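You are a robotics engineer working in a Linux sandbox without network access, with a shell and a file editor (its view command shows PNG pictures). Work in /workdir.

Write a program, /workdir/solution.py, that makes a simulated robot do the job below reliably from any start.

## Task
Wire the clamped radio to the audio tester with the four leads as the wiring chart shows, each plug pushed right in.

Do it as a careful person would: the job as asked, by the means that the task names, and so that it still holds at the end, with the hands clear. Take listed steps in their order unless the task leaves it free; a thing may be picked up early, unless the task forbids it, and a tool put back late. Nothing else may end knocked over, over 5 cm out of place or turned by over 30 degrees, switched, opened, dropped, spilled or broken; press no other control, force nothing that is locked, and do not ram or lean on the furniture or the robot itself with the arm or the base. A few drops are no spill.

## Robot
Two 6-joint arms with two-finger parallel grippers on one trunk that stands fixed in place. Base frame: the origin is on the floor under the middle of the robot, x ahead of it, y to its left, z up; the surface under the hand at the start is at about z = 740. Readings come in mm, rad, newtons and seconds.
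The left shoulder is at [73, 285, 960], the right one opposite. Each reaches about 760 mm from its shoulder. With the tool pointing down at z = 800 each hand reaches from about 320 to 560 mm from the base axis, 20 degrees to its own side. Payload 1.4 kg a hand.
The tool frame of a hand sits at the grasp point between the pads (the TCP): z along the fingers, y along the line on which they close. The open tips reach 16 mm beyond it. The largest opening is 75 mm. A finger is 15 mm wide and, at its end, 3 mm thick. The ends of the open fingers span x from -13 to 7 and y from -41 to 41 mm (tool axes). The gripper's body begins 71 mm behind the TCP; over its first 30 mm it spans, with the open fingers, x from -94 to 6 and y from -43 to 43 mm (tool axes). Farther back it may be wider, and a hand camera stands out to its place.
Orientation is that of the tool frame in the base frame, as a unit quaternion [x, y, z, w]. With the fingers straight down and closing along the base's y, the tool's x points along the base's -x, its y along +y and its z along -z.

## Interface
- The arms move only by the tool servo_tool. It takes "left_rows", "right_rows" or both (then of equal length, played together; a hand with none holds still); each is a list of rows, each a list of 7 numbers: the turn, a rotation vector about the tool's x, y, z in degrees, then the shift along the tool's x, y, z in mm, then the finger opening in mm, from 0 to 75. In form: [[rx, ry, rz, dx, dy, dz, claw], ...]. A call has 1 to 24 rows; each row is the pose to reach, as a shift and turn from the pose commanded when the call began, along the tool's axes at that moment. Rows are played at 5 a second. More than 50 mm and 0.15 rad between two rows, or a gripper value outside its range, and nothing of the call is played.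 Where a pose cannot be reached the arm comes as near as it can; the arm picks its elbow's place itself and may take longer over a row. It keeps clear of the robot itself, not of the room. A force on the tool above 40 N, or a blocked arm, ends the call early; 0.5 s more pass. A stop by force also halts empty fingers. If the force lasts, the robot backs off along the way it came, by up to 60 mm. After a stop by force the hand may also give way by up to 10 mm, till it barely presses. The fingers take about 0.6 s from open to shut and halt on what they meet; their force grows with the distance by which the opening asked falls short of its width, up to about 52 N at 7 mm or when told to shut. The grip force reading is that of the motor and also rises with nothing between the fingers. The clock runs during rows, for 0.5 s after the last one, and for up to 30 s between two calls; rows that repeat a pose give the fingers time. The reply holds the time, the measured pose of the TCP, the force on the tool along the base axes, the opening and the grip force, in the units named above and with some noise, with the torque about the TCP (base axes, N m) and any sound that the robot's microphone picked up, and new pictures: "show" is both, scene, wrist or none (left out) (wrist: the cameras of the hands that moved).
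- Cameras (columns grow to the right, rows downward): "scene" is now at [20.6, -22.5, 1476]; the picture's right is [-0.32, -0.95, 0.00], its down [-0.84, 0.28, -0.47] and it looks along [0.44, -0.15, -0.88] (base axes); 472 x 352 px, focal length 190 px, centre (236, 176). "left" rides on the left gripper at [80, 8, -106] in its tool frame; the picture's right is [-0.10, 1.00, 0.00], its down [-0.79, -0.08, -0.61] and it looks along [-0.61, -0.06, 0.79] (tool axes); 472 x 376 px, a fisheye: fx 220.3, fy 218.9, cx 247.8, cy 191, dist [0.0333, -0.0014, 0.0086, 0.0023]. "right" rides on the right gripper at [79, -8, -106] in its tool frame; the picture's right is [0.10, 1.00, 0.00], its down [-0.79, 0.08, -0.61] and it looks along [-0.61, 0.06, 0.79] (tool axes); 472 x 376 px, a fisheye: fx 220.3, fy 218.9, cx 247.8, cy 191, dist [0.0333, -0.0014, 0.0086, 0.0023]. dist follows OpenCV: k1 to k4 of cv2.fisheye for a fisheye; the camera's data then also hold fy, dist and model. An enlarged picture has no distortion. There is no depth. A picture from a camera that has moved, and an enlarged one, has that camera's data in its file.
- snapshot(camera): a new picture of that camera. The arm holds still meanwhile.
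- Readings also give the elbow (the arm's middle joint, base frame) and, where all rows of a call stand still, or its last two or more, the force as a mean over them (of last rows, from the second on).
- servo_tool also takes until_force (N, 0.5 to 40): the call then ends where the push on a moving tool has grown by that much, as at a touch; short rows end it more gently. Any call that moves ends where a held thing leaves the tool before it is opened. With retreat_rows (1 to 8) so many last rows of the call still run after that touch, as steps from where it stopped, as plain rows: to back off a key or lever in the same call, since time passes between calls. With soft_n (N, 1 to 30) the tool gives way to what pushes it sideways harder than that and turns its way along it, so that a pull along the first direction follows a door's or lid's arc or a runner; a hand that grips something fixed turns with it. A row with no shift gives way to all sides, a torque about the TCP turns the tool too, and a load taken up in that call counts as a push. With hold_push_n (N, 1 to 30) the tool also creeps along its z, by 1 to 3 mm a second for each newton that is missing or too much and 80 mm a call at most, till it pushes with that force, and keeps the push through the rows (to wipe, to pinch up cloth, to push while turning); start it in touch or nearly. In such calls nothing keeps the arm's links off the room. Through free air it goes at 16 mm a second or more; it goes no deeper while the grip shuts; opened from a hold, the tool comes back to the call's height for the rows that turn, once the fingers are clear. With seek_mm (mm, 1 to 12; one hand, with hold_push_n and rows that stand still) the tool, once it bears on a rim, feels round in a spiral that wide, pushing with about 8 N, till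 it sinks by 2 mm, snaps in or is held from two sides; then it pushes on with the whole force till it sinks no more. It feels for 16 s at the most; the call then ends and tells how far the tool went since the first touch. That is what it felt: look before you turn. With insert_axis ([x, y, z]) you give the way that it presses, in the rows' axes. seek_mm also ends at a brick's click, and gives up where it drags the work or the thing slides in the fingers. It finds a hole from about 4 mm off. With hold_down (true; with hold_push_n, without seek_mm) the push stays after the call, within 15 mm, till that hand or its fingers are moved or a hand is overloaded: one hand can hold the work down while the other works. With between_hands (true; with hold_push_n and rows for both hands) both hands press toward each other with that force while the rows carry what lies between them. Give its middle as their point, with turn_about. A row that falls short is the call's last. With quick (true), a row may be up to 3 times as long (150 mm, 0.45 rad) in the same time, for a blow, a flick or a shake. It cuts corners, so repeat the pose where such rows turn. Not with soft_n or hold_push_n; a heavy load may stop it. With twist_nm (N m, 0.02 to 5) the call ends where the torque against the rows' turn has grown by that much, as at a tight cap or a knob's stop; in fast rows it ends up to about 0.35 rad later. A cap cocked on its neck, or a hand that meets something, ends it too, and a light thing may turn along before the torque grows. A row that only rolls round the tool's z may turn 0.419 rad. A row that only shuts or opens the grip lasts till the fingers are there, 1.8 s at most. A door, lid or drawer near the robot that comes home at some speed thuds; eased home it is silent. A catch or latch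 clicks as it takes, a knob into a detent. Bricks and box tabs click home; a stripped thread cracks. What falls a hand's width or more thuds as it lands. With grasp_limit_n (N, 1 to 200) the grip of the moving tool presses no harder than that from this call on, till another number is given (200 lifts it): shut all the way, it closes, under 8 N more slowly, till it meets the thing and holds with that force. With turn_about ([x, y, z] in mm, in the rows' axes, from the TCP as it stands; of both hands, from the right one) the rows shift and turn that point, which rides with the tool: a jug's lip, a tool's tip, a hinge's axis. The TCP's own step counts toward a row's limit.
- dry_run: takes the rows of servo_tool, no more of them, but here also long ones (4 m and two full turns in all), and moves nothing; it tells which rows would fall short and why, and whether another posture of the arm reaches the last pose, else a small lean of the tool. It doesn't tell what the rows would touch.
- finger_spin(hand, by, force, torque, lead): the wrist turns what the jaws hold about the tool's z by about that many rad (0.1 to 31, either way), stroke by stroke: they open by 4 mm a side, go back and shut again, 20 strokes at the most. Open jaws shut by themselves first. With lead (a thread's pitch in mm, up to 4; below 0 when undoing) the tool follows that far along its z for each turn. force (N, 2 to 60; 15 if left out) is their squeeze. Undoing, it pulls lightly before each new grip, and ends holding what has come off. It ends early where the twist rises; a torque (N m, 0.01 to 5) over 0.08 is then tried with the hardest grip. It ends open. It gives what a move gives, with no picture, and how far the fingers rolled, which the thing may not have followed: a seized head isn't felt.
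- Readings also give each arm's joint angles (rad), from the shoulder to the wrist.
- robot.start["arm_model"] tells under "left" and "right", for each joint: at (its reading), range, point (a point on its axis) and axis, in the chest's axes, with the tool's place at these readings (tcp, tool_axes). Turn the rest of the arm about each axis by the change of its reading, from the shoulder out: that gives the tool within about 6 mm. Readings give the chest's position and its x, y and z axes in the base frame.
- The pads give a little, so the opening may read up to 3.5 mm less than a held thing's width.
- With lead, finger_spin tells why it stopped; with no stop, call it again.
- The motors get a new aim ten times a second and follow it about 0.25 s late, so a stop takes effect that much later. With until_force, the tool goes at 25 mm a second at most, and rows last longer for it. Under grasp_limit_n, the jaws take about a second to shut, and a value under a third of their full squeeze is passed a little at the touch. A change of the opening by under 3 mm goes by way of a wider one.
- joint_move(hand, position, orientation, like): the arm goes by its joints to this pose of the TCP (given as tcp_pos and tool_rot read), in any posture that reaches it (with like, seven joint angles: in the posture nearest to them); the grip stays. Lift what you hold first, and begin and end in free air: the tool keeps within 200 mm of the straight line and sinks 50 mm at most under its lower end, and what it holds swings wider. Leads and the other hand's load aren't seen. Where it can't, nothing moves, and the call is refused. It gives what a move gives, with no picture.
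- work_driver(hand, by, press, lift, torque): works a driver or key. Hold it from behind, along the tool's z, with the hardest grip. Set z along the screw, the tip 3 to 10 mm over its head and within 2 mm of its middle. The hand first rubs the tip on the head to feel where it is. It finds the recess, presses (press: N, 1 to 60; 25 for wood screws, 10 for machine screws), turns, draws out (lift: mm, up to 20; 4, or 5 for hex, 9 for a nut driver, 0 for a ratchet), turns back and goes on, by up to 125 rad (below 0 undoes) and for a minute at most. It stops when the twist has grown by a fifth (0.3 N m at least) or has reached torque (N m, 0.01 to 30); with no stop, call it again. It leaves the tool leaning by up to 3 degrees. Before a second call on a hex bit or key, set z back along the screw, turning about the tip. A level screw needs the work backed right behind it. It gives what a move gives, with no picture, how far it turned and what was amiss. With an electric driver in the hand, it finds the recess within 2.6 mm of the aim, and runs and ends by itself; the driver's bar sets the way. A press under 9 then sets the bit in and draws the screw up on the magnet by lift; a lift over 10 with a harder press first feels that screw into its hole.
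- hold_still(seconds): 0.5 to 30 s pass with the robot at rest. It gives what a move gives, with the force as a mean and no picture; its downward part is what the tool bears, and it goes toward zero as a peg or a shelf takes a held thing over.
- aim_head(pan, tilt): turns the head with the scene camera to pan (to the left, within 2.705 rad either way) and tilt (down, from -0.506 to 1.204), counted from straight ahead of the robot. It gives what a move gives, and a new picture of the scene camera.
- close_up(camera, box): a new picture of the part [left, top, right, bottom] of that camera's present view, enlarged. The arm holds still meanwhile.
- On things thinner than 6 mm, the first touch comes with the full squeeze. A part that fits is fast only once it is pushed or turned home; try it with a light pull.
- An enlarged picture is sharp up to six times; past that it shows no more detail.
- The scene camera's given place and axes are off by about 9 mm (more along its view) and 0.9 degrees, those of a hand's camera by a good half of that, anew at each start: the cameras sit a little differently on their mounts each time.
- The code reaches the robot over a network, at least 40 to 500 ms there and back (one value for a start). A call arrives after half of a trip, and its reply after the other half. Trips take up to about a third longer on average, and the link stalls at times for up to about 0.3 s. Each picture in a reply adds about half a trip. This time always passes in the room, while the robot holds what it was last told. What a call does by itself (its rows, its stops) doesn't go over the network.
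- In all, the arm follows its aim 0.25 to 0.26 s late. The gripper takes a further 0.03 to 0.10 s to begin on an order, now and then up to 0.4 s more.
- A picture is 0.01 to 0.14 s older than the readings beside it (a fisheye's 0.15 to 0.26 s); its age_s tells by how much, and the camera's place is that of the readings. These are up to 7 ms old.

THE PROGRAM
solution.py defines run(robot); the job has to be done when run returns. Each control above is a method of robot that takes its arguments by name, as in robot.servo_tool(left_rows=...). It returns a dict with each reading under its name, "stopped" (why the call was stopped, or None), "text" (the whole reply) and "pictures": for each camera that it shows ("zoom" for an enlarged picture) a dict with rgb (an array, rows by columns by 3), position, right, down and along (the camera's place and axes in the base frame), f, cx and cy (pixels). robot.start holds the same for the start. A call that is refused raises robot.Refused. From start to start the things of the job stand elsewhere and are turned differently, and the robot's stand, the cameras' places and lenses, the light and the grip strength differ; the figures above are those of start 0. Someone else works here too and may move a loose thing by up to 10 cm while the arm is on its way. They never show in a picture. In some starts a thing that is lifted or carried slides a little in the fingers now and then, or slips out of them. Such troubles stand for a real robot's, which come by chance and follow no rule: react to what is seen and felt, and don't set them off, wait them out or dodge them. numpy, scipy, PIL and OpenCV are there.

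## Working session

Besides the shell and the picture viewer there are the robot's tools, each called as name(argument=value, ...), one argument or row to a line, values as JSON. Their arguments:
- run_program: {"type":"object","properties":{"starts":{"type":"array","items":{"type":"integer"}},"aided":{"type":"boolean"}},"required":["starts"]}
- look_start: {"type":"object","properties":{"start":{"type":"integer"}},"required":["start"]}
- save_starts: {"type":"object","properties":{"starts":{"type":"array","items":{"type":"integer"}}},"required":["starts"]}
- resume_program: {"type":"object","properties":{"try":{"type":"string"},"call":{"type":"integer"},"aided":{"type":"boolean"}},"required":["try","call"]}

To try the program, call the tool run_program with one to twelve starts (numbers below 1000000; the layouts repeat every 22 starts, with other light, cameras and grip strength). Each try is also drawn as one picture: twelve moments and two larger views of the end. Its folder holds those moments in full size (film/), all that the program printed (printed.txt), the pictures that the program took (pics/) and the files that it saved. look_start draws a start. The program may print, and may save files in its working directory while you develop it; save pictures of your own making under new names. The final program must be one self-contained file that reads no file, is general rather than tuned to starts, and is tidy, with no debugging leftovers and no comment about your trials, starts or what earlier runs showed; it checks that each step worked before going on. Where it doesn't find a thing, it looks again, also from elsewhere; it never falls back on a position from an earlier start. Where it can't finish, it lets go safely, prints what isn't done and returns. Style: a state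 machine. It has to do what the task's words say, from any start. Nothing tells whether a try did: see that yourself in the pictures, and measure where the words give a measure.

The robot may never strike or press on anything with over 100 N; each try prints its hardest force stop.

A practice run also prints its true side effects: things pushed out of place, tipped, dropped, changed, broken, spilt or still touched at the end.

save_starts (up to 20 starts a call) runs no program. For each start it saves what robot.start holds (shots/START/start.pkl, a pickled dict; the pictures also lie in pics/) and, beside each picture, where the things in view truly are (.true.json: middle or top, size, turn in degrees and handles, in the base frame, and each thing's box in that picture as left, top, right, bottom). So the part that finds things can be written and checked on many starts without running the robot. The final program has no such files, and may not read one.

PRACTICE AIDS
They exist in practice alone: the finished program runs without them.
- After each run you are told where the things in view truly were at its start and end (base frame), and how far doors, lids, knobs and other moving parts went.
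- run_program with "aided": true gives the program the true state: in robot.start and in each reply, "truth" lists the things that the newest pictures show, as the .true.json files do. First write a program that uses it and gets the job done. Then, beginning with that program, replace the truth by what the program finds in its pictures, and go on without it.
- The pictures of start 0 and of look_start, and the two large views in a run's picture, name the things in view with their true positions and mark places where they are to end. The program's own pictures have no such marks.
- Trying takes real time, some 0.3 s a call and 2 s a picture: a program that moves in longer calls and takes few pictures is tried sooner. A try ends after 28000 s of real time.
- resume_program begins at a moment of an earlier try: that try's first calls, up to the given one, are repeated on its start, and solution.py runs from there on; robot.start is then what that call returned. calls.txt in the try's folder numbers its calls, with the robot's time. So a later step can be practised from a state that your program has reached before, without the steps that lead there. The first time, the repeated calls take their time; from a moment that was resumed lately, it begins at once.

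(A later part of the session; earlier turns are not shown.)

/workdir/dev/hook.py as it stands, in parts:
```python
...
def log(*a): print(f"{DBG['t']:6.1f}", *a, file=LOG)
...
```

run_program(
  starts=[23,34,25,29],
  aided=true,
)

```text
start 23: the program ran to its end; ended at 478 s after 348 calls; force stops 0; side effects: none; picture: runs/018_start23/film.png
truly, at the start (base frame, mm): black lead middle [288.0, 316.0, 736.0]; black plug middle [457.0, 263.0, 747.0], turned -117.0 degrees; black plug middle [430.0, 210.0, 747.0], turned -117.0 degrees; red lead middle [314.0, -145.0, 743.0]; red plug middle [280.0, 108.0, 747.0], turned 8.0 degrees; red plug middle [348.0, -397.0, 747.0], turned -172.0 degrees; yellow lead middle [342.0, -91.0, 743.0]; yellow plug middle [327.0, 125.0, 747.0], turned 2.0 degrees; yellow plug middle [349.0, -307.0, 747.0], turned 176.0 degrees; white lead middle [405.0, -38.0, 743.0]; white plug middle [402.0, 134.0, 747.0], turned 1.0 degrees; white plug middle [407.0, -210.0, 747.0], turned -179.0 degrees
truly, at the end (base frame, mm): black lead middle [426.0, 342.0, 697.0]; black plug middle [457.0, 260.0, 747.0], turned -177.0 degrees; black plug middle [462.0, 172.0, 748.0], turned 163.0 degrees; red lead middle [327.0, -56.0, 758.0]; red plug middle [436.0, 103.0, 785.0], turned -89.0 degrees; red plug middle [436.0, -189.0, 785.0], turned -90.0 degrees; yellow lead middle [335.0, -121.0, 761.0]; yellow plug middle [439.0, -23.0, 785.0], turned -90.0 degrees; yellow plug middle [438.0, -231.0, 786.0], turned -90.0 degrees; white lead middle [355.0, -59.0, 768.0]; white plug middle [438.0, 19.0, 786.0], turned -91.0 degrees; white plug middle [439.0, -147.0, 786.0], turned -90.0 degrees
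CHOOSE: stopped in row 10 (right hand): the arm was blocked; the commanded pose is now the measured one
GRASP: the fingers do not get down to the plug
GRASP: the fingers do not get down to the plug
GRASP: the fingers do not get down to the plug
GRASP: the fingers do not get down to the plug
CHOOSE: stopped in row 19 (right hand): the arm was blocked; the commanded pose is now the measured one
TUG: no cable is between the fingers
TUG: no cable is between the fingers
Not done: the black lead is not in the radio.
Not done: the black lead is not in the tester.

start 34: the program ran to its end; ended at 495 s after 373 calls; force stops 3, the hardest at 48 N; side effects: wire yellow lead a on the floor; wire yellow lead b on the floor; picture: runs/018_start34/film.png
truly, at the start (base frame, mm): black lead middle [402.0, 15.0, 742.0]; black plug middle [546.0, 121.0, 747.0], turned -63.0 degrees; black plug middle [572.0, 67.0, 747.0], turned -63.0 degrees; red lead middle [369.0, -277.0, 743.0]; red plug middle [308.0, -30.0, 747.0], turned 14.0 degrees; red plug middle [430.0, -524.0, 747.0], turned -166.0 degrees; yellow lead middle [483.0, -291.0, 744.0]; yellow plug middle [472.0, -75.0, 747.0], turned 1.0 degrees; yellow plug middle [482.0, -507.0, 747.0], turned 180.0 degrees; white lead middle [475.0, -372.0, 743.0]; white plug middle [434.0, -205.0, 747.0], turned 13.0 degrees; white plug middle [518.0, -538.0, 747.0], turned -163.0 degrees; top tool cabinet drawer middle [607.0, 600.0, 872.0], slid to 0.0 (shut 0.0, open 375.0); second tool cabinet drawer middle [607.0, 600.0, 779.0], slid to 0.0 (shut 0.0, open 375.0)
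truly, at the end (base frame, mm): black lead middle [402.0, 15.0, 742.0]; black plug middle [546.0, 121.0, 747.0], turned -63.0 degrees; black plug middle [572.0, 67.0, 747.0], turned -63.0 degrees; red lead middle [373.0, -188.0, 757.0]; red plug middle [486.0, -47.0, 785.0], turned -90.0 degrees; red plug middle [486.0, -339.0, 785.0], turned -90.0 degrees; yellow lead middle [99.0, -516.0, 7.0]; yellow plug middle [241.0, -593.0, 7.0], turned -92.0 degrees; yellow plug middle [159.0, -458.0, 7.0], turned -66.0 degrees; white lead middle [402.0, -209.0, 774.0]; white plug middle [489.0, -131.0, 786.0], turned -90.0 degrees; white plug middle [489.0, -297.0, 785.0], turned -90.0 degrees
truly, parts that move: top tool cabinet drawer slides from 0 (shut) to 375 (open) mm: 0 at the start, 0 to 0 on the way, 0 at the end; second tool cabinet drawer slides from 0 (shut) to 375 (open) mm: 0 at the start, 0 to 0 on the way, 0 at the end
GRASP: stopped in row 1 (right hand): the force on the tool passed its limit at 40 N (the readings are from after the stop); the commanded pose is now the measured one
CHOOSE: stopped in row 6 (right hand): the force on the tool passed its limit at 48 N (the readings are from after the stop); the commanded pose is now the measured one
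GRASP: the fingers do not get down to the plug
GRASP: the fingers do not get down to the plug
GRASP: stopped in row 1 (right hand): the force on the tool passed its limit at 40 N (the readings are from after the stop); the commanded pose is now the measured one
GRASP: the fingers do not get down to the plug
BACK_OFF: the plug is not seen in the fingers
GRASP: out of reach
Not done: the yellow lead is not in the radio.
Not done: the black lead is not in the radio.
Not done: the black lead is not in the tester.

start 25: the program ran to its end; ended at 545 s after 394 calls; force stops 0; side effects: none; picture: runs/018_start25/film.png
truly, at the start (base frame, mm): black lead middle [527.0, 297.0, 740.0]; black plug middle [695.0, 237.0, 747.0], turned -119.0 degrees; black plug middle [666.0, 185.0, 747.0], turned -119.0 degrees; red lead middle [414.0, -85.0, 743.0]; red plug middle [397.0, 166.0, 747.0], turned 2.0 degrees; red plug middle [419.0, -335.0, 747.0], turned 176.0 degrees; yellow lead middle [412.0, -199.0, 744.0]; yellow plug middle [432.0, 15.0, 747.0], turned 2.0 degrees; yellow plug middle [395.0, -415.0, 747.0], turned 175.0 degrees; white lead middle [376.0, -115.0, 743.0]; white plug middle [379.0, 57.0, 747.0], turned -1.0 degrees; white plug middle [373.0, -287.0, 747.0], turned 179.0 degrees; top tool cabinet drawer middle [557.0, 750.0, 872.0], slid to 0.0 (shut 0.0, open 375.0)
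truly, at the end (base frame, mm): black lead middle [378.0, -39.0, 751.0]; black plug middle [548.0, 192.0, 747.0], turned -67.0 degrees; black plug middle [447.0, -273.0, 786.0], turned -90.0 degrees; red lead middle [347.0, -77.0, 755.0]; red plug middle [436.0, 102.0, 786.0], turned -87.0 degrees; red plug middle [436.0, -190.0, 785.0], turned -88.0 degrees; yellow lead middle [348.0, -150.0, 760.0]; yellow plug middle [438.0, -23.0, 785.0], turned -90.0 degrees; yellow plug middle [439.0, -231.0, 786.0], turned -90.0 degrees; white lead middle [357.0, -61.0, 763.0]; white plug middle [438.0, 19.0, 786.0], turned -90.0 degrees; white plug middle [439.0, -147.0, 786.0], turned -90.0 degrees
truly, parts that move: top tool cabinet drawer slides from 0 (shut) to 375 (open) mm: 0 at the start, 0 to 0 on the way, 0 at the end
TUG: no cable is between the fingers
GRASP: the fingers do not get down to the plug
GRASP: the fingers do not get down to the plug
TUG: no cable is between the fingers
GRASP: the fingers do not get down to the plug
GRASP: the fingers do not get down to the plug
Not done: the black lead is not in the radio.

start 29: the program ran to its end; ended at 788 s after 671 calls; force stops 0; side effects: none; picture: runs/018_start29/film.png
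truly, at the start (base frame, mm): black lead middle [397.0, 47.0, 742.0]; black plug middle [556.0, 127.0, 747.0], turned -73.0 degrees; black plug middle [574.0, 70.0, 747.0], turned -73.0 degrees; red lead middle [318.0, -306.0, 743.0]; red plug middle [339.0, -52.0, 747.0], turned -4.0 degrees; red plug middle [303.0, -561.0, 747.0], turned -178.0 degrees; yellow lead middle [459.0, -256.0, 743.0]; yellow plug middle [458.0, -39.0, 747.0], turned 0.0 degrees; yellow plug middle [460.0, -473.0, 747.0], turned -180.0 degrees; white lead middle [364.0, -300.0, 743.0]; white plug middle [406.0, -134.0, 747.0], turned -14.0 degrees; white plug middle [321.0, -467.0, 747.0], turned 166.0 degrees; top tool cabinet drawer middle [607.0, 600.0, 872.0], slid to 0.0 (shut 0.0, open 375.0); second tool cabinet drawer middle [607.0, 600.0, 779.0], slid to 0.0 (shut 0.0, open 375.0)
truly, at the end (base frame, mm): black lead middle [347.0, -256.0, 756.0]; black plug middle [497.0, -89.0, 786.0], turned -90.0 degrees; black plug middle [497.0, -423.0, 786.0], turned -90.0 degrees; red lead middle [375.0, -197.0, 757.0]; red plug middle [486.0, -47.0, 785.0], turned -90.0 degrees; red plug middle [486.0, -339.0, 785.0], turned -90.0 degrees; yellow lead middle [385.0, -272.0, 761.0]; yellow plug middle [488.0, -173.0, 786.0], turned -90.0 degrees; yellow plug middle [489.0, -381.0, 786.0], turned -90.0 degrees; white lead middle [403.0, -211.0, 770.0]; white plug middle [488.0, -131.0, 786.0], turned -90.0 degrees; white plug middle [489.0, -297.0, 785.0], turned -90.0 degrees
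truly, parts that move: top tool cabinet drawer slides from 0 (shut) to 375 (open) mm: 0 at the start, 0 to 0 on the way, 0 at the end; second tool cabinet drawer slides from 0 (shut) to 375 (open) mm: 0 at the start, 0 to 0 on the way, 0 at the end
GRASP: the fingers do not get down to the plug
GRASP: the fingers do not get down to the plug
BACK_OFF: the plug does not go in
GRASP: the fingers do not get down to the plug
BACK_OFF: the plug does not go in
```

```bash
cd /workdir; cat > dev/brief.sh <<'E'
#!/bin/bash
# one line per job
for d in /workdir/runs/$1*; do echo "== $(basename $d)"; python3 - $d/log.txt <<'PY'
import sys,re
out=''
for l in open(sys.argv[1]):
    t=l[:6].strip(); b=l[7:].strip()
    if 'JOB' in b: out+='\n'+t+' '+re.sub(r' cost [\d.-]+| true.*','',b).replace('JOB ','')+' |'
    elif ' bench ' in b: out+='b' if 'NONE' not in b else 'B'
    elif ' hand ' in b[:14]: out+=' h' if 'NONE' not in b else ' H'
    elif 'miss' in b: out+='.'
    elif 'sight NONE' in b: out+='?'
    elif b in('ENTER','PUSH','BACK_OFF','RELEASE','RELAY'): out+={'ENTER':'E','PUSH':'P','BACK_OFF':'<','RELEASE':' OK','RELAY':' laid'}[b]
    elif b.startswith('heard'): out+='*' if 'snap' in b else '('+b+')'
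    elif b.startswith('!!'): out+=' !!'+b[3:70].replace('Interrupted ','')
    elif b.startswith('gap') and abs(float(b[4:])-14.1)>0.6: out+=' '+b
    elif b.startswith('stopped') and 'as much as' not in b: out+=' [stop]'
    elif b.startswith('note'): out+=' [note]'
    elif b.startswith('END') or 'HOOK' in b or 'Error' in l or b.startswith('LOST'): out+='\n'+t+' '+b
print(out.strip())
PY
done
E
bash dev/brief.sh 018
```

```text
== 018_start23
16.9 [4] white right -> tester lean 20 roll 7 at [ 402.4 -205.2] -90 |bbbb h...E.P*. OK [stop] !!choose stopped in row 10 (right hand): the arm was bloc
57.0 [15] white left -> radio lean 35 roll 0 at [391.9 109.8] 60 |bbb h....E.P.*. OK
103.7 [28] yellow right -> tester lean 30 roll 0 at [ 340.9 -301.2] -96 |bbb h....E.P.* [stop]. OK
145.6 [40] yellow right -> radio lean 35 roll 0 at [325.9 129.3] 90 |bbbbbb !!grasp the fingers do not get down to the plug
170.7 [47] yellow right -> radio lean 35 roll 0 at [322.9 129.3] 78 |bbbb h...E.P.*. OK
216.1 [59] red right -> tester lean 35 roll 0 at [ 337.9 -394.2] -78 |bbbbbb !!grasp the fingers do not get down to the plug
236.2 [66] red right -> tester lean 35 roll 0 at [ 337.9 -397.2] -78 |bbbb h.....E.P*. OK
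276.8 [79] red right -> radio lean 35 roll 0 at [279.4 120.3] 108 |bbbb h.....E.P.*. OK
328.3 [93] black left -> tester RELAY lean 35 roll 0 at [421.9 217.8] -30 |bbb laid
358.3 [97] black right -> tester lean 30 roll 21 at [363.4 189.3] -42 |bBBBBB !!grasp the fingers do not get down to the plug
384.7 [104] black right -> tester lean 30 roll 21 at [364.9 190.8] -42 |bBBBb !!grasp the fingers do not get down to the plug [stop] !!choose stopped in row 19 (right hand): the arm was bloc
411.4 [110] tug black left [301.1 252.2] -> [266.3  55.2] | gap 0.8 !!tug no cable is between the fingers
430.9 [111] tug black left [300.3 257.1] -> [500.3 257.1] | gap 1.6
454.8 [112] tug black left [471.9 198. ] -> [271.9 198. ] | !!tug no cable is between the fingers
477.7 END seated 6 rounds 23 calls 348 pics 146 real 921 cpu 114
== 018_start25
17.2 [5] white right -> tester lean 35 roll 0 at [ 371.2 -278.8] -90 |bbb h...E.P*. OK
57.1 [15] white left -> radio lean 35 roll 0 at [375.7  79.7] 54 |bbbb h...E.P*. OK
100.8 [27] tug yellow right [ 396.4 -331.5] -> [ 264.8 -379.4] | gap 0.0 !!tug no cable is between the fingers
119.0 [28] red right -> tester lean 30 roll 21 at [ 417.7 -329.8] -90 |bbbb h....E.P*. OK
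160.8 [40] red right -> radio lean 25 roll -14 at [387.7 175.7] 90 |bbbb h.....E.P*. OK
207.4 [53] yellow right -> tester lean 35 roll 0 at [ 393.7 -407.8] -90 |bbb h...E.P.< h..E.P*. OK
257.0 [68] tug yellow right [ 329.7 -215. ] -> [ 284.7 -292.9] | gap 1.6
281.8 [69] yellow right -> radio lean 35 roll 0 at [ 336.7 -109.3] 48 |bbbbb !!grasp the fingers do not get down to the plug
304.1 [75] yellow right -> radio lean 35 roll 0 at [ 339.7 -104.8] 48 |bbbbb !!grasp the fingers do not get down to the plug
327.1 [81] tug yellow right [ 279.6 -198.1] -> [ 314.4 -395. ] | gap 1.0 !!tug no cable is between the fingers
348.8 [82] tug yellow right [ 276.6 -195.3] -> [ 311.3 -392.2] | gap 1.5
374.7 [83] yellow right -> radio lean 35 roll 0 at [ 324.7 -265.3] 72 |bbbb h.....E.P*. OK
420.2 [96] black left -> tester RELAY lean 40 roll -7 at [645.7 195.2] -24 |bbBBB laid
452.9 [102] black right -> tester lean 30 roll 21 at [359.2 186.2] -42 |bbBBb h.....E.P*. OK
500.4 [116] black left -> radio lean 20 roll -21 at [525.7 196.7] 30 |bbbbbb !!grasp the fingers do not get down to the plug
523.2 [123] black left -> radio lean 30 roll -21 at [530.2 195.2] 24 |bBbbb !!grasp the fingers do not get down to the plug
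545.1 END seated 7 rounds 23 calls 394 pics 166 real 1120 cpu 126
== 018_start29
17.4 [4] yellow right -> tester lean 30 roll 7 at [ 458.4 -479.1] -90 |bbb h.....E.P*. OK
60.7 [16] yellow right -> radio lean 35 roll -14 at [456.9 -39.6] 90 |bbbbb h...E.P.* [stop]. OK
108.4 [29] white right -> radio lean 35 roll 0 at [ 404.4 -135.6] 72 |bbBBB !!grasp the fingers do not get down to the plug
133.4 [35] white right -> radio lean 35 roll 0 at [ 405.9 -135.6] 72 |bbb h...E.P*. OK
174.7 [45] white right -> tester lean 35 roll 0 at [ 320.4 -396.6] -90 |bbb h.......E.P*. OK
219.2 [59] red right -> tester lean 35 roll 0 at [ 296.4 -572.1] -90 |bbb h.......E.P*. OK
263.9 [73] red right -> radio lean 35 roll 0 at [339.9 -47.1] 84 |bbbbbb !!grasp the fingers do not get down to the plug
292.0 [80] red right -> radio lean 35 roll 0 at [338.4 -44.1] 78 |bbbb h.......E.P*. OK
344.0 [95] black right -> tester lean 40 roll 0 at [566.4  66.9] 18 |bbbb h.......E.< h.......E.P.< h.......E.< h.......E.< h.......E.< h.......E.< h.......E.< h.......E.< h.......E.< !!back_off the plug does not go in
520.5 [182] black right -> tester lean 35 roll 0 at [ 417.9 -431.1] -18 |bbbbb !!grasp the fingers do not get down to the plug
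541.2 [188] black right -> tester lean 35 roll 0 at [ 417.9 -431.1] -18 |bbbb h.....E.< h..E.P.< h.....E.< h..E.P.< h....E.< h..E.< h..E.P.< h.....E.P.< h...E.< !!back_off the plug does not go in
668.8 [245] black right -> tester lean 35 roll 0 at [ 413.4 -434.1] -18 |bbb h....E.< h..E.< h..E.P.< h....E.P.*. OK
740.4 [272] black right -> radio lean 25 roll -7 at [509.4  65.4] 54 |bbb h....E.P.*. OK
788.1 END seated 8 rounds 19 calls 671 pics 315 real 2073 cpu 149
== 018_start34
18.1 [5] yellow right -> radio lean 35 roll -21 at [471.9 -79.7] 90 |bbb [stop] !!grasp stopped in row 1 (right hand): the force on the t
42.2 [9] yellow right -> tester lean 25 roll 7 at [ 482.4 -504.2] -90 |bbbb h......E.P*. OK
84.7 [23] tug yellow right [ 412.5 -299.1] -> [ 312.5 -472.3] | gap 1.1 [stop] !!choose stopped in row 6 (right hand): the force on the (heard pop)
112.4 [24] white right -> radio lean 30 roll 0 at [ 432.9 -210.2] 96 |bBBBBB !!grasp the fingers do not get down to the plug
138.5 [31] red right -> tester lean 35 roll 0 at [ 432.9 -526.7] -66 |(heard thud, thud)bbbbbb !!grasp the fingers do not get down to the plug
158.6 [38] white right -> radio lean 30 roll -14 at [ 434.4 -202.7] 102 |bbbbb [stop] !!grasp stopped in row 1 (right hand): the force on the t
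187.2 [44] red right -> tester lean 35 roll 0 at [ 429.9 -525.2] -66 |bbbbbb !!grasp the fingers do not get down to the plug
208.6 [51] tug white right [ 443.4 -280.7] -> [ 358.9 -311.5] | gap 1.9
230.1 [52] white right -> radio lean 35 roll 0 at [ 377.4 -231.2] 78 |bbbbb h......E.P*. OK
277.6 [67] white right -> tester lean 35 roll 0 at [ 408.9 -387.2] -66 |bbbb h.....E.P.< h....E.P.< H !!back_off the plug is not seen in the fingers
338.5 [88] white right -> tester lean 35 roll 0 at [ 414.9 -309.2] -24 |bbb h...E.P*. OK
374.7 [98] tug red right [ 397.7 -434.6] -> [ 307.7 -434.6] | gap 2.4
395.6 [99] red right -> radio lean 35 roll 0 at [311.4 -31.7] 102 |bbb h...E.P*. OK
438.4 [109] red right -> tester lean 35 roll 0 at [ 359.4 -480.2] -78 |bbbb h...E.P*. OK
475.9 [120] black right -> tester lean 35 roll -7 at [563.4  56.8] 24 |b !!grasp out of reach
495.2 END seated 5 rounds 23 calls 373 pics 157 real 1035 cpu 115
```

```bash
cd /workdir && f(){ awk -v a=$2 -v b=$3 '$1+0>=a && $1+0<=b' runs/018_start$1/log.txt | cut -c1-150; echo; }; f 23 145 166; f 23 216 232; f 25 281 298; f 25 500 518; f 29 263 285; f 34 18 42;  f 34 84 112; f 34 138 182
```

```text
 145.6 [40] JOB yellow right -> radio cost 4.4 lean 35 roll 0 at [325.9 129.3] 90 true 327 127 747 yaw 90 tilt 90
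 157.0   [41] bench  q 0.89 0.98 at [328.6 129.7 753.1] 91 rel [  0.8   9.6 -58.5   0.8   0.4   2.1]  true 327 127 747 yaw 90 tilt 90
 158.6   [42] bench  q 0.93 0.94 at [328.7 128.7 752.4] 91 rel [  4.3   8.1 -14.3   0.4  -0.9   0.5]  true 327 127 747 yaw 90 tilt 90
 159.9   [43] bench  q 0.95 0.94 at [327.2 129.8 753.2] 91 rel [  1.    8.3 -16.8   0.3  -0.4   0.3]  true 327 127 747 yaw 90 tilt 90
 161.3   [44] bench  q 0.93 0.88 at [326.1 130.1 751.4] 91 rel [ -1.7   9.7 -10.4   0.5  -0.    0.2]  true 327 127 747 yaw 90 tilt 90
 162.3   [45] bench  q 0.86 0.87 at [325.5 130.4 751.4] 91 rel [ -1.9   9.3 -10.1   0.5  -0.    0.3]  true 327 127 747 yaw 90 tilt 90
 163.4   [46] bench  q 0.86 0.87 at [324.9 131.  751.1] 91 rel [-2.   9.4 -9.9  0.2  0.1  0.5]  true 327 127 747 yaw 90 tilt 90
 163.4 !! grasp Interrupted the fingers do not get down to the plug
 163.4 RECOVER

 216.1 [59] JOB red right -> tester cost 6.2 lean 35 roll 0 at [ 337.9 -394.2] -78 true 347 -397 747 yaw -78 tilt 90
 225.4   [60] bench  q 0.70 0.98 at [ 347.6 -395.9  748.6] -77 rel [  2.3  -5.4 -59.4  -5.1   1.9   1.2]  true 347 -397 747 yaw -78 tilt 90
 227.1   [61] bench  q 0.80 1.00 at [ 344.5 -394.8  748.5] -77 rel [  4.8  -8.4 -14.3  -4.5   0.   -0.2]  true 347 -397 747 yaw -78 tilt 90
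 228.2   [62] bench  q 0.88 1.00 at [ 345.5 -394.8  751.1] -78 rel [  1.9  -7.1 -16.6  -3.4   1.3  -0.2]  true 347 -397 747 yaw -78 tilt 90
 229.4   [63] bench  q 0.84 0.99 at [ 343.9 -393.6  749.5] -77 rel [-1.4 -7.9 -8.7 -2.7  2.1  0.4]  true 347 -397 747 yaw -77 tilt 90
 230.4   [64] bench  q 0.86 0.98 at [ 344.7 -395.3  748.4] -76 rel [-0.2 -7.7 -9.6 -0.4  2.1  1.7]  true 347 -398 747 yaw -77 tilt 90
 231.5   [65] bench  q 0.91 0.98 at [ 345.1 -395.8  748. ] -76 rel [-0.1 -7.9 -9.8  0.6  2.1  1.5]  true 348 -398 747 yaw -77 tilt 90
 231.5 !! grasp Interrupted the fingers do not get down to the plug
 231.5 RECOVER

 281.8 [69] JOB yellow right -> radio cost 5.0 lean 35 roll 0 at [ 336.7 -109.3] 48 true 343 -113 747 yaw 61 tilt 90
 292.8   [70] bench  q 0.78 0.93 at [ 338.7 -106.9  754.8] 49 rel [ -0.    1.5 -56.6  -3.    1.3   1.9]  true 343 -113 747 yaw 61 tilt 90
 294.6   [71] bench  q 0.72 0.94 at [ 337.9 -109.7  750.2] 49 rel [ -3.9   0.9 -22.   -2.2   1.5  -0.5]  true 343 -113 747 yaw 59 tilt 90
 295.9   [72] bench  q 0.82 0.86 at [ 342.7 -108.2  752.9] 50 rel [-10.1   2.6  -7.9   0.4   3.1   1.1]  true 349 -110 747 yaw -168 tilt 90
 297.1   [73] bench  q 0.82 0.86 at [ 343.5 -108.2  752.8] 49 rel [-10.3   1.8  -7.2   0.8   1.7   0.2]  true 350 -110 747 yaw 148 tilt 90

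 500.4 [116] JOB black left -> radio cost 15.4 lean 20 roll -21 at [525.7 196.7] 30 true 546 197 747 yaw 27 tilt 90
 510.7   [117] bench  q 0.66 0.95 at [553.8 187.8 743.4] 25 rel [ 15.  -25.6 -67.3  -7.9  -4.1  -6. ]  true 546 197 747 yaw 27 tilt 90
 512.6   [118] bench  q 0.71 0.82 at [552.  186.6 745.6] 24 rel [ -1.8   1.8 -23.8  -5.5  -5.5  -1.1]  true 548 194 747 yaw 25 tilt 90
 513.8   [119] bench  q 0.65 0.81 at [548.3 188.1 745.8] 24 rel [ -5.1   4.1 -23.1  -5.   -6.   -0.7]  true 548 194 747 yaw 25 tilt 90
 515.3   [120] bench  q 0.55 0.84 at [550.3 187.7 743.3] 24 rel [ -4.    3.4 -24.4  -4.6  -5.6  -0.4]  true 548 194 747 yaw 25 tilt 90
 516.4   [121] bench  q 0.67 0.85 at [550.6 187.2 743.2] 24 rel [ -4.1   3.5 -24.2  -4.5  -5.9  -0.6]  true 549 193 747 yaw 25 tilt 90
 517.5   [122] bench  q 0.63 0.82 at [551.3 187.1 742.6] 24 rel [ -3.8   3.5 -24.3  -4.7  -6.4   0.3]  true 549 193 747 yaw 25 tilt 90
 517.5 !! grasp Interrupted the fingers do not get down to the plug
 517.5 RECOVER

 263.9 [73] JOB red right -> radio cost 5.6 lean 35 roll 0 at [339.9 -47.1] 84 true 340 -48 747 yaw 87 tilt 90
 277.1   [74] bench  q 0.75 0.97 at [331.4 -52.7 742.7] 86 rel [-10.7  20.9 -67.    4.7   0.8   3.2]  true 340 -48 747 yaw 87 tilt 90
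 278.8   [75] bench  q 0.93 0.99 at [337.1 -56.2 742.5] 85 rel [-10.1  10.3 -20.8   6.   -0.4  -0.8]  true 340 -48 747 yaw 87 tilt 90
 279.9   [76] bench  q 0.88 1.00 at [337.  -55.6 743.4] 85 rel [ -2.9   9.8 -18.5   4.9  -0.8  -0.3]  true 340 -48 747 yaw 87 tilt 90
 281.2   [77] bench  q 0.88 0.98 at [335.9 -53.5 742.9] 86 rel [ -7.1  13.5 -11.6   6.5   0.2   0.7]  true 340 -48 747 yaw 87 tilt 90
 282.7   [78] bench  q 0.95 0.98 at [335.4 -53.3 742.5] 86 rel [ -7.   13.4 -11.3   6.9   0.2   0.5]  true 341 -48 747 yaw 87 tilt 90
 283.8   [79] bench  q 0.91 0.97 at [336.2 -53.3 742.4] 86 rel [ -7.1  13.3 -11.4   7.1   0.1   0.4]  true 341 -47 747 yaw 87 tilt 90
 283.8 !! grasp Interrupted the fingers do not get down to the plug
 283.8 RECOVER

  18.1 READ_CHART
  18.1 [5] JOB yellow right -> radio cost 4.1 lean 35 roll -21 at [471.9 -79.7] 90 true 472 -75 747 yaw 91 tilt 90
  30.5   [6] bench  q 0.92 0.99 at [476.5 -81.4 741.4] 91 rel [ -0.5  -1.9 -72.4   0.3   2.4   1.6]  true 472 -75 747 yaw 91 tilt 90
  32.3   [7] bench  q 1.00 0.99 at [476.  -81.2 740.9] 91 rel [  2.3   1.2 -19.6  -0.1   2.7   0.1]  true 472 -75 747 yaw 91 tilt 90
  33.5   [8] bench  q 0.98 0.94 at [474.8 -77.2 740.8] 91 rel [ 2.3 -0.2 -2.  -0.6  2.8  0.1]  true 472 -75 747 yaw 91 tilt 90
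  34.5   stopped in row 1 (right hand): the force on the tool passed its limit at 40
  34.5 !! grasp Interrupted stopped in row 1 (right hand): the force on the tool passed its limit at 40 N (the readings are from after the stop); the 
  34.5 RECOVER

  84.7 [23] JOB tug yellow right [ 412.5 -299.1] -> [ 312.5 -472.3]
  84.7 TUG
  98.4   stopped in row 9 (right hand): the force on the tool changed by as much as 
  99.6   gap 1.1
 107.8   stopped in row 6 (right hand): the force on the tool passed its limit at 48
 107.8 !! choose Interrupted stopped in row 6 (right hand): the force on the tool passed its limit at 48 N (the readings are from after the stop); the
 107.8 RECOVER

 138.5 [31] JOB red right -> tester cost 5.1 lean 35 roll 0 at [ 432.9 -526.7] -66 true 430 -524 747 yaw -70 tilt 90
 148.1   heard thud, thud
 148.1   [32] bench  q 0.76 0.98 at [ 422.5 -523.6  741.5] -70 rel [-18.4  31.5 -67.3   1.8   2.3  -1.2]  true 430 -524 747 yaw -70 tilt 90
 149.7   [33] bench  q 0.85 0.99 at [ 424.7 -519.5  741.5] -70 rel [-13.6  18.3 -25.4  -2.    3.3  -0.7]  true 430 -524 747 yaw -70 tilt 90
 150.6   [34] bench  q 0.97 0.98 at [ 425.8 -518.4  743.3] -69 rel [ -3.3  17.7 -17.7  -1.2   1.4  -0.6]  true 430 -524 747 yaw -70 tilt 90
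 151.8   [35] bench  q 0.89 0.99 at [ 427.3 -517.4  744.4] -69 rel [-11.2   6.5  -8.9  -8.3   4.   -0.5]  true 432 -524 749 yaw -69 tilt 90
 152.7   [36] bench  q 0.73 1.00 at [ 428.3 -515.5  745.7] -69 rel [-12.3   5.5  -6.9 -14.2   4.5  -0.2]  true 433 -523 750 yaw -69 tilt 90
 153.7   [37] bench  q 0.79 1.00 at [ 429.6 -515.6  745.4] -69 rel [-10.9   3.8  -6.7 -19.1   3.8  -1. ]  true 434 -523 750 yaw -69 tilt 90
 153.7 !! grasp Interrupted the fingers do not get down to the plug
 153.7 RECOVER
 158.6 [38] JOB white right -> radio cost 5.3 lean 30 roll -14 at [ 434.4 -202.7] 102 true 434 -200 747 yaw 100 tilt 90
 171.7   [39] bench  q 0.97 0.80 at [ 434.  -204.4  740.3] 102 rel [ 21.  -23.4 -46.6  -4.2  -1.    2.5]  true 434 -200 747 yaw 100 tilt 90
 173.5   [40] bench  q 0.86 0.62 at [ 434.5 -200.9  740.4] 102 rel [  2.8 -15.5  -7.7  -2.5   1.9   0.3]  true 434 -200 747 yaw 100 tilt 90
 174.6   [41] bench  q 0.85 0.61 at [ 435.1 -200.6  740.5] 102 rel [  2.9 -14.8  -7.6  -2.5   0.8   1.7]  true 435 -200 747 yaw 100 tilt 90
 175.9   [42] bench  q 0.90 0.62 at [ 436.  -199.9  738.9] 103 rel [  1.7 -13.2  -7.7  -0.3   3.5   3.7]  true 436 -199 747 yaw 101 tilt 90
 176.9   [43] bench  q 0.98 0.70 at [ 439.8 -198.8  738.7] 103 rel [ 2.2 -2.3 -1.3  1.7  1.6  4.2]  true 439 -199 747 yaw 101 tilt 90
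 177.9   stopped in row 1 (right hand): the force on the tool passed its limit at 40
 177.9 !! grasp Interrupted stopped in row 1 (right hand): the force on the tool passed its limit at 40 N (the readings are from after the stop); the 
 177.9 RECOVER
```

```bash
cd /workdir && wc -l dev/parts/*.py && cat dev/parts/00_head.py dev/parts/10_geometry.py dev/parts/20_view.py
```

```text
   43 dev/parts/00_head.py
   81 dev/parts/10_geometry.py
  162 dev/parts/20_view.py
  163 dev/parts/30_scene.py
   74 dev/parts/35_chart.py
  114 dev/parts/40_plug.py
  115 dev/parts/45_panel.py
  159 dev/parts/50_arm.py
  203 dev/parts/60_plan.py
  409 dev/parts/70_machine.py
 1523 total
"""Wire the clamped radio to the audio tester as the wiring chart shows.

Lengths are in mm and angles in rad. A pose is a 4 x 4 matrix in the base frame. A plug's frame sits in the
middle of its body with x along the pin; a panel's frame sits in the middle of its row of sockets with x into
the unit.
"""
from collections import Counter
from dataclasses import dataclass
from enum import Enum, auto
from itertools import combinations, islice, product

import cv2
import numpy as np
from numpy.linalg import inv, norm
from scipy.optimize import linear_sum_assignment
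from scipy.spatial.transform import Rotation

BENCH_Z = 740.0
MAT_RGB = (112.0, 150.0, 112.0)
COLOURS = ("red", "yellow", "white", "black")
UNITS = ("radio", "tester")

PLUG_HALF = np.array([15.0, 7.5, 7.5])
PLUG_ROUNDING = 2.5
PLUG_Z = BENCH_Z + PLUG_HALF[2]
GLINT = {"red": 0.15, "yellow": 0.15, "white": 0.05, "black": 0.3}          # of the outline, lost to reflections
PIN_LENGTH = {"red": 10.0, "yellow": 14.0, "white": 14.0, "black": 30.0}
PIN_RADIUS = {"red": 2.75, "yellow": 1.75, "white": 1.75, "black": 3.15}

SOCKETS = np.array([[0.0, y, 0.0] for y in (63, 21, -21, -63)])
SOCKET_Z = BENCH_Z + 46.0
LABEL_Z = 14.3
FACE = {"radio": (88.4, -27.5, 21.7), "tester": (93.8, -44.6, 21.7)}        # half width, foot, top
HOUSING = {"radio": ((-4, -101, -46), (175, 101, 27)), "tester": ((0, -95, -46), (141, 95, 23))}

FINGER = np.array([[7, 0, 16], [-3, 0, 16], [7, 3, 16], [-3, 3, 16],            # y counts from the pad outward
                   [7, 7, -5], [7, 0, -5], [-23, 0, -5], [-23, 5, -5],
                   [7, 0, -55], [7, 25, -55], [-70, 2, -55], [-70, 25, -55]], float)
FINGER_TIP = np.array([6.5, 1.5, 15.5])

OPEN, PINCH_OPEN = 27.0, 40.0               # the fingers' opening around a plug and around a cable
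HOVER = 60.0                                # above a lying plug, for the first look at it
CARRY_Z, TRAVEL_Z = BENCH_Z + 80, BENCH_Z + 135
# ---------------------------------------------------------------- geometry

def unit(v):
    v = np.asarray(v, float)
    return v / (norm(v, axis=-1, keepdims=True) + 1e-12)


def turn(vector):
    return cv2.Rodrigues(np.asarray(vector, float))[0]


def turn_of(matrix):
    return Rotation.from_matrix(matrix).as_rotvec()


def pose(position=(0, 0, 0), rotation=None):
    T = np.eye(4)
    T[:3, 3] = position
    if rotation is not None:
        T[:3, :3] = rotation
    return T


def level_pose(position, yaw):
    return pose(position, turn([0, 0, yaw]))


def heading(T):
    return float(np.arctan2(T[1, 0], T[0, 0]))


def wrap(angle):
    return (angle + np.pi) % (2 * np.pi) - np.pi


def place(T, points):
    return np.asarray(points, float) @ T[:3, :3].T + T[:3, 3]


def nudged(T, step):
    """T shifted by step[:3] and turned by step[3:], in its own axes."""
    return T @ pose(step[:3], turn(step[3:6]))


def shifted(T, offset):
    return pose(offset) @ T


def apart(A, B):
    """Distance and angle between two poses."""
    return norm(A[:3, 3] - B[:3, 3]), norm(turn_of(A[:3, :3].T @ B[:3, :3]))


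def corners(xs, ys, zs):
    return np.array(list(product(xs, ys, zs)), float)


def cuboid(T, low, high):
    return place(T, corners(*zip(low, high)))


def lattice(low, high, step=12.0):
    return corners(*[np.linspace(a, b, int((b - a) / step) + 2) for a, b in zip(low, high)])


def straight(A, B, stride=40.0):
    """Poses along the straight way from A to B, without A."""
    spin, way = turn_of(B[:3, :3] @ A[:3, :3].T), B[:3, 3] - A[:3, 3]
    n = int(max(1, np.ceil(norm(way) / stride), np.ceil(norm(spin) / 0.145)))
    return [pose(A[:3, 3] + way * k / n, turn(spin * k / n) @ A[:3, :3]) for k in range(1, n + 1)]


def through(*poses, stride=40.0):
    return [T for A, B in zip(poses, poses[1:]) for T in straight(A, B, stride)]


def box_gap(points, low, high):
    """Signed distance of points from an axis-parallel box."""
    d = np.maximum(np.asarray(low) - points, points - np.asarray(high))
    return norm(np.maximum(d, 0), axis=-1) + np.minimum(d.max(-1), 0)

# ---------------------------------------------------------------- pictures

class View:
    """A picture with its camera; `offset` corrects the camera's given place."""

    def __init__(self, picture, offset=(0, 0, 0)):
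        self.rgb = np.ascontiguousarray(picture["rgb"])
        self.origin = np.asarray(picture["position"], float) + offset
        self.axes = np.array([picture["right"], picture["down"], picture["along"]], float)
        self.focal = np.array([picture["f"], picture.get("fy", picture["f"])], float)
        self.centre = np.array([picture["cx"], picture["cy"]], float) - 0.5
        self.dist = picture["dist"] if picture.get("model") == "fisheye" else None
        self.size = np.array(self.rgb.shape[1::-1])
        self.image = cv2.GaussianBlur(self.rgb.astype(np.float32), (0, 0), 0.7)

    def _stretch(self, angle):
        return 1 + sum(k * angle ** (2 * n + 2) for n, k in enumerate(self.dist))

    def project(self, points):
        c = (np.asarray(points, float) - self.origin) @ self.axes.T
        if self.dist is None:
            return self.centre + self.focal * c[..., :2] / np.maximum(c[..., 2:], 1e-3)
        r = norm(c[..., :2], axis=-1, keepdims=True) + 1e-9
        angle = np.arctan2(r, c[..., 2:])
        return self.centre + self.focal * c[..., :2] / r * angle * self._stretch(angle)

    def ray(self, pixels):
        xy = (np.asarray(pixels, float) - self.centre) / self.focal
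        z = np.ones_like(xy[..., :1])
        if self.dist is not None:
            r = angle = norm(xy, axis=-1, keepdims=True) + 1e-9
            for _ in range(8):
                angle = r / self._stretch(angle)
            xy, z = xy / r * np.sin(angle), np.cos(angle)
        return unit(np.concatenate([xy, z], -1) @ self.axes)

    def on_level(self, pixels, z):
        ray = self.ray(pixels)
        return self.origin + ray * (z - self.origin[2]) / ray[..., 2:]

    def sees(self, points, border=0):
        pixels = self.project(points)
        return ((pixels >= border) & (pixels <= self.size - 1 - border)).all(-1)

    def frame(self, points):
        """The box of pixels around these points, for an enlarged picture."""
        pixels = self.project(points)
        low = np.clip(pixels.min(0), 0, self.size - 24)
        return [int(v) for v in (*low, *np.clip(pixels.max(0) + 1, low + 24, self.size))]

    def cover(self, *bodies, margin=0):
        """A mask of the pixels that convex bodies, given by their corners, cover."""
        mask = np.zeros(self.rgb.shape[:2], np.uint8)
        for body in bodies:
            cv2.fillConvexPoly(mask, cv2.convexHull(np.clip(self.project(body), -9e3, 9e3).round().astype(np.int32)), 1)
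        return cv2.dilate(mask, disc(margin))

    def colours(self, points):
        """The picture's colours at a grid of points in space."""
        return pick(self.rgb, self.project(points), cv2.INTER_CUBIC)


def pick(image, pixels, how=cv2.INTER_LINEAR):
    grid = np.asarray(pixels, np.float32).reshape(-1, pixels.shape[-2], 2)
    values = cv2.remap(image, grid[..., 0], grid[..., 1], how, borderMode=cv2.BORDER_REPLICATE)
    return values.reshape(pixels.shape[:-1] + image.shape[2:])


def ramp(value, low, high):
    return np.clip((value - low) / (high - low), 0, 1)


def disc(radius):
    return cv2.getStructuringElement(cv2.MORPH_ELLIPSE, (2 * int(radius) + 1,) * 2)


def greenish(rgb):
    r, g, b = np.moveaxis(rgb.astype(np.float32), -1, 0)
    return (g > 1.1 * r) & (g > 1.1 * b) & (g > 40)


def mat_colour(rgb):
    green = greenish(rgb)
    return np.median(rgb[green], 0) if green.sum() > 200 else np.array(MAT_RGB)


def colour_maps(rgb, mat, vivid=1.0):
    """How much each pixel looks like each lead, and like the mat, whose colour sets the white balance.

    With `vivid` under 1, paler reds and yellows count too."""
    log = np.log((rgb.astype(np.float32) + 4) / (mat + 4).astype(np.float32))
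    light = log[..., 1]
    red = log[..., 0] - light + np.log(MAT_RGB[0] / MAT_RGB[1])
    blue = log[..., 2] - light + np.log(MAT_RGB[2] / MAT_RGB[1])
    grey = ramp(red, -0.2, -0.1) * ramp(red, 0.35, 0.2) * ramp(blue, -0.3, -0.15) * ramp(blue, 0.45, 0.3)
    return {"red": ramp(red / vivid, 0.25, 0.6) * ramp(blue, -0.6, -0.35),
            "yellow": ramp(blue / vivid, -0.45, -0.8) * ramp(red, -0.15, 0) * ramp(red, 0.75, 0.5),
            "white": grey * ramp(light, -0.35, 0.0),
            "black": ramp(light, -0.5, -0.9) * ramp(red, -0.34, -0.2) * ramp(red, 0.4, 0.2) * ramp(blue, -0.6, -0.35),
            "mat": ramp(red, -0.1, -0.2) * ramp(blue, -0.1, -0.2)}


def ink(rgb, width):
    """How much darker than their surroundings marks up to `width` pixels wide are."""
    grey = cv2.GaussianBlur(rgb.astype(np.float32).mean(2), (0, 0), 0.8)
    paper = cv2.morphologyEx(grey, cv2.MORPH_CLOSE, np.ones((width, width), np.uint8))
    return 1 - (grey + 4) / (cv2.blur(paper, (5, 5)) + 4)


def outline_misfit(view, T, points, outward, reach, hidden=None, inner=None):
    """Finds a model's outline within `reach` mm of where the pose T puts it.

    Gives a function that tells the misfit (mm) of each point found at a pose, and which points were found.
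    `hidden` masks pixels out; in the picture `inner`, the model is brighter than what surrounds it."""
    there = place(T, points)
    scale = view.focal[0] / norm(there - view.origin, axis=1)
    pixels = view.project(there)
    normal = unit(view.project(there + outward @ T[:3, :3].T) - pixels)
    along = unit(view.project(there + np.cross(outward @ T[:3, :3].T, there - view.origin) * 1e-3) - pixels)
    across = along[:, ::-1] * [1, -1]
    across *= np.sign((across * normal).sum(1, keepdims=True))
    width = max(2.0, reach * scale.mean())
    steps = np.arange(-width - 1.5, width + 1.6, 0.5)
    line = pixels[:, None] + steps[:, None] * across[:, None]
    profile = sum(pick(view.image, line + side * along[:, None]) for side in (-2, 0, 2)) / 3
    rise = norm(profile[:, 4:] - profile[:, :-4], axis=2) / (profile[:, 2:-2].mean(2) + 40) ** 0.5
    if inner is not None:
        fall = pick(inner, line)
        rise *= ramp(fall[:, :-4] - fall[:, 4:], 0, 0.03)
    steps = steps[2:-2]
    best = np.argmax((rise * np.exp(-0.5 * (steps / width) ** 2))[:, 1:-1], 1) + 1
    before, top, after = (rise[np.arange(len(best)), best + k] for k in (-1, 0, 1))
    step = steps[best] + 0.5 * np.clip(0.5 * (before - after) / np.minimum(before - 2 * top + after, -1e-6), -1, 1)
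    good = (top > 0.6) & (top >= np.maximum(before, after)) & view.sees(there, 4)
    if hidden is not None:
        good &= pick(hidden, line).max(1) == 0
    found, across = (pixels + step[:, None] * across)[good], (across / scale[:, None])[good]
    return lambda X: ((view.project(place(X, points[good])) - found) * across).sum(1), good


def point_misfit(view, points, pixels):
    """A function that tells, for a pose, how far (mm) a model's points appear from these pixels."""
    def misfit(X):
        there = place(X, points)
        return ((view.project(there) - pixels) / view.focal * norm(there - view.origin, axis=1)[:, None]).ravel()
    return misfit


def settle(T, misfits, prior, spread):
    """The pose near T that fits best, heeding outliers little.

    `misfits` pairs each misfit function with its noise; `spread` (mm, rad) ties the pose to `prior`."""
    def errors(X):
        D = inv(prior) @ X
        return np.concatenate([np.r_[D[:3, 3], turn_of(D[:3, :3])] / spread] + [f(X) / noise for f, noise in misfits])

    for _ in range(6):
        error = errors(T)
        weight = np.r_[np.ones(6), 1 / np.sqrt(1 + error[6:] ** 2)]
        slope = np.array([errors(nudged(T, step)) - error for step in np.eye(6) * 1e-4]).T / 1e-4
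        T = nudged(T, -np.linalg.lstsq(slope * weight[:, None], error * weight, rcond=None)[0])
    return T
```

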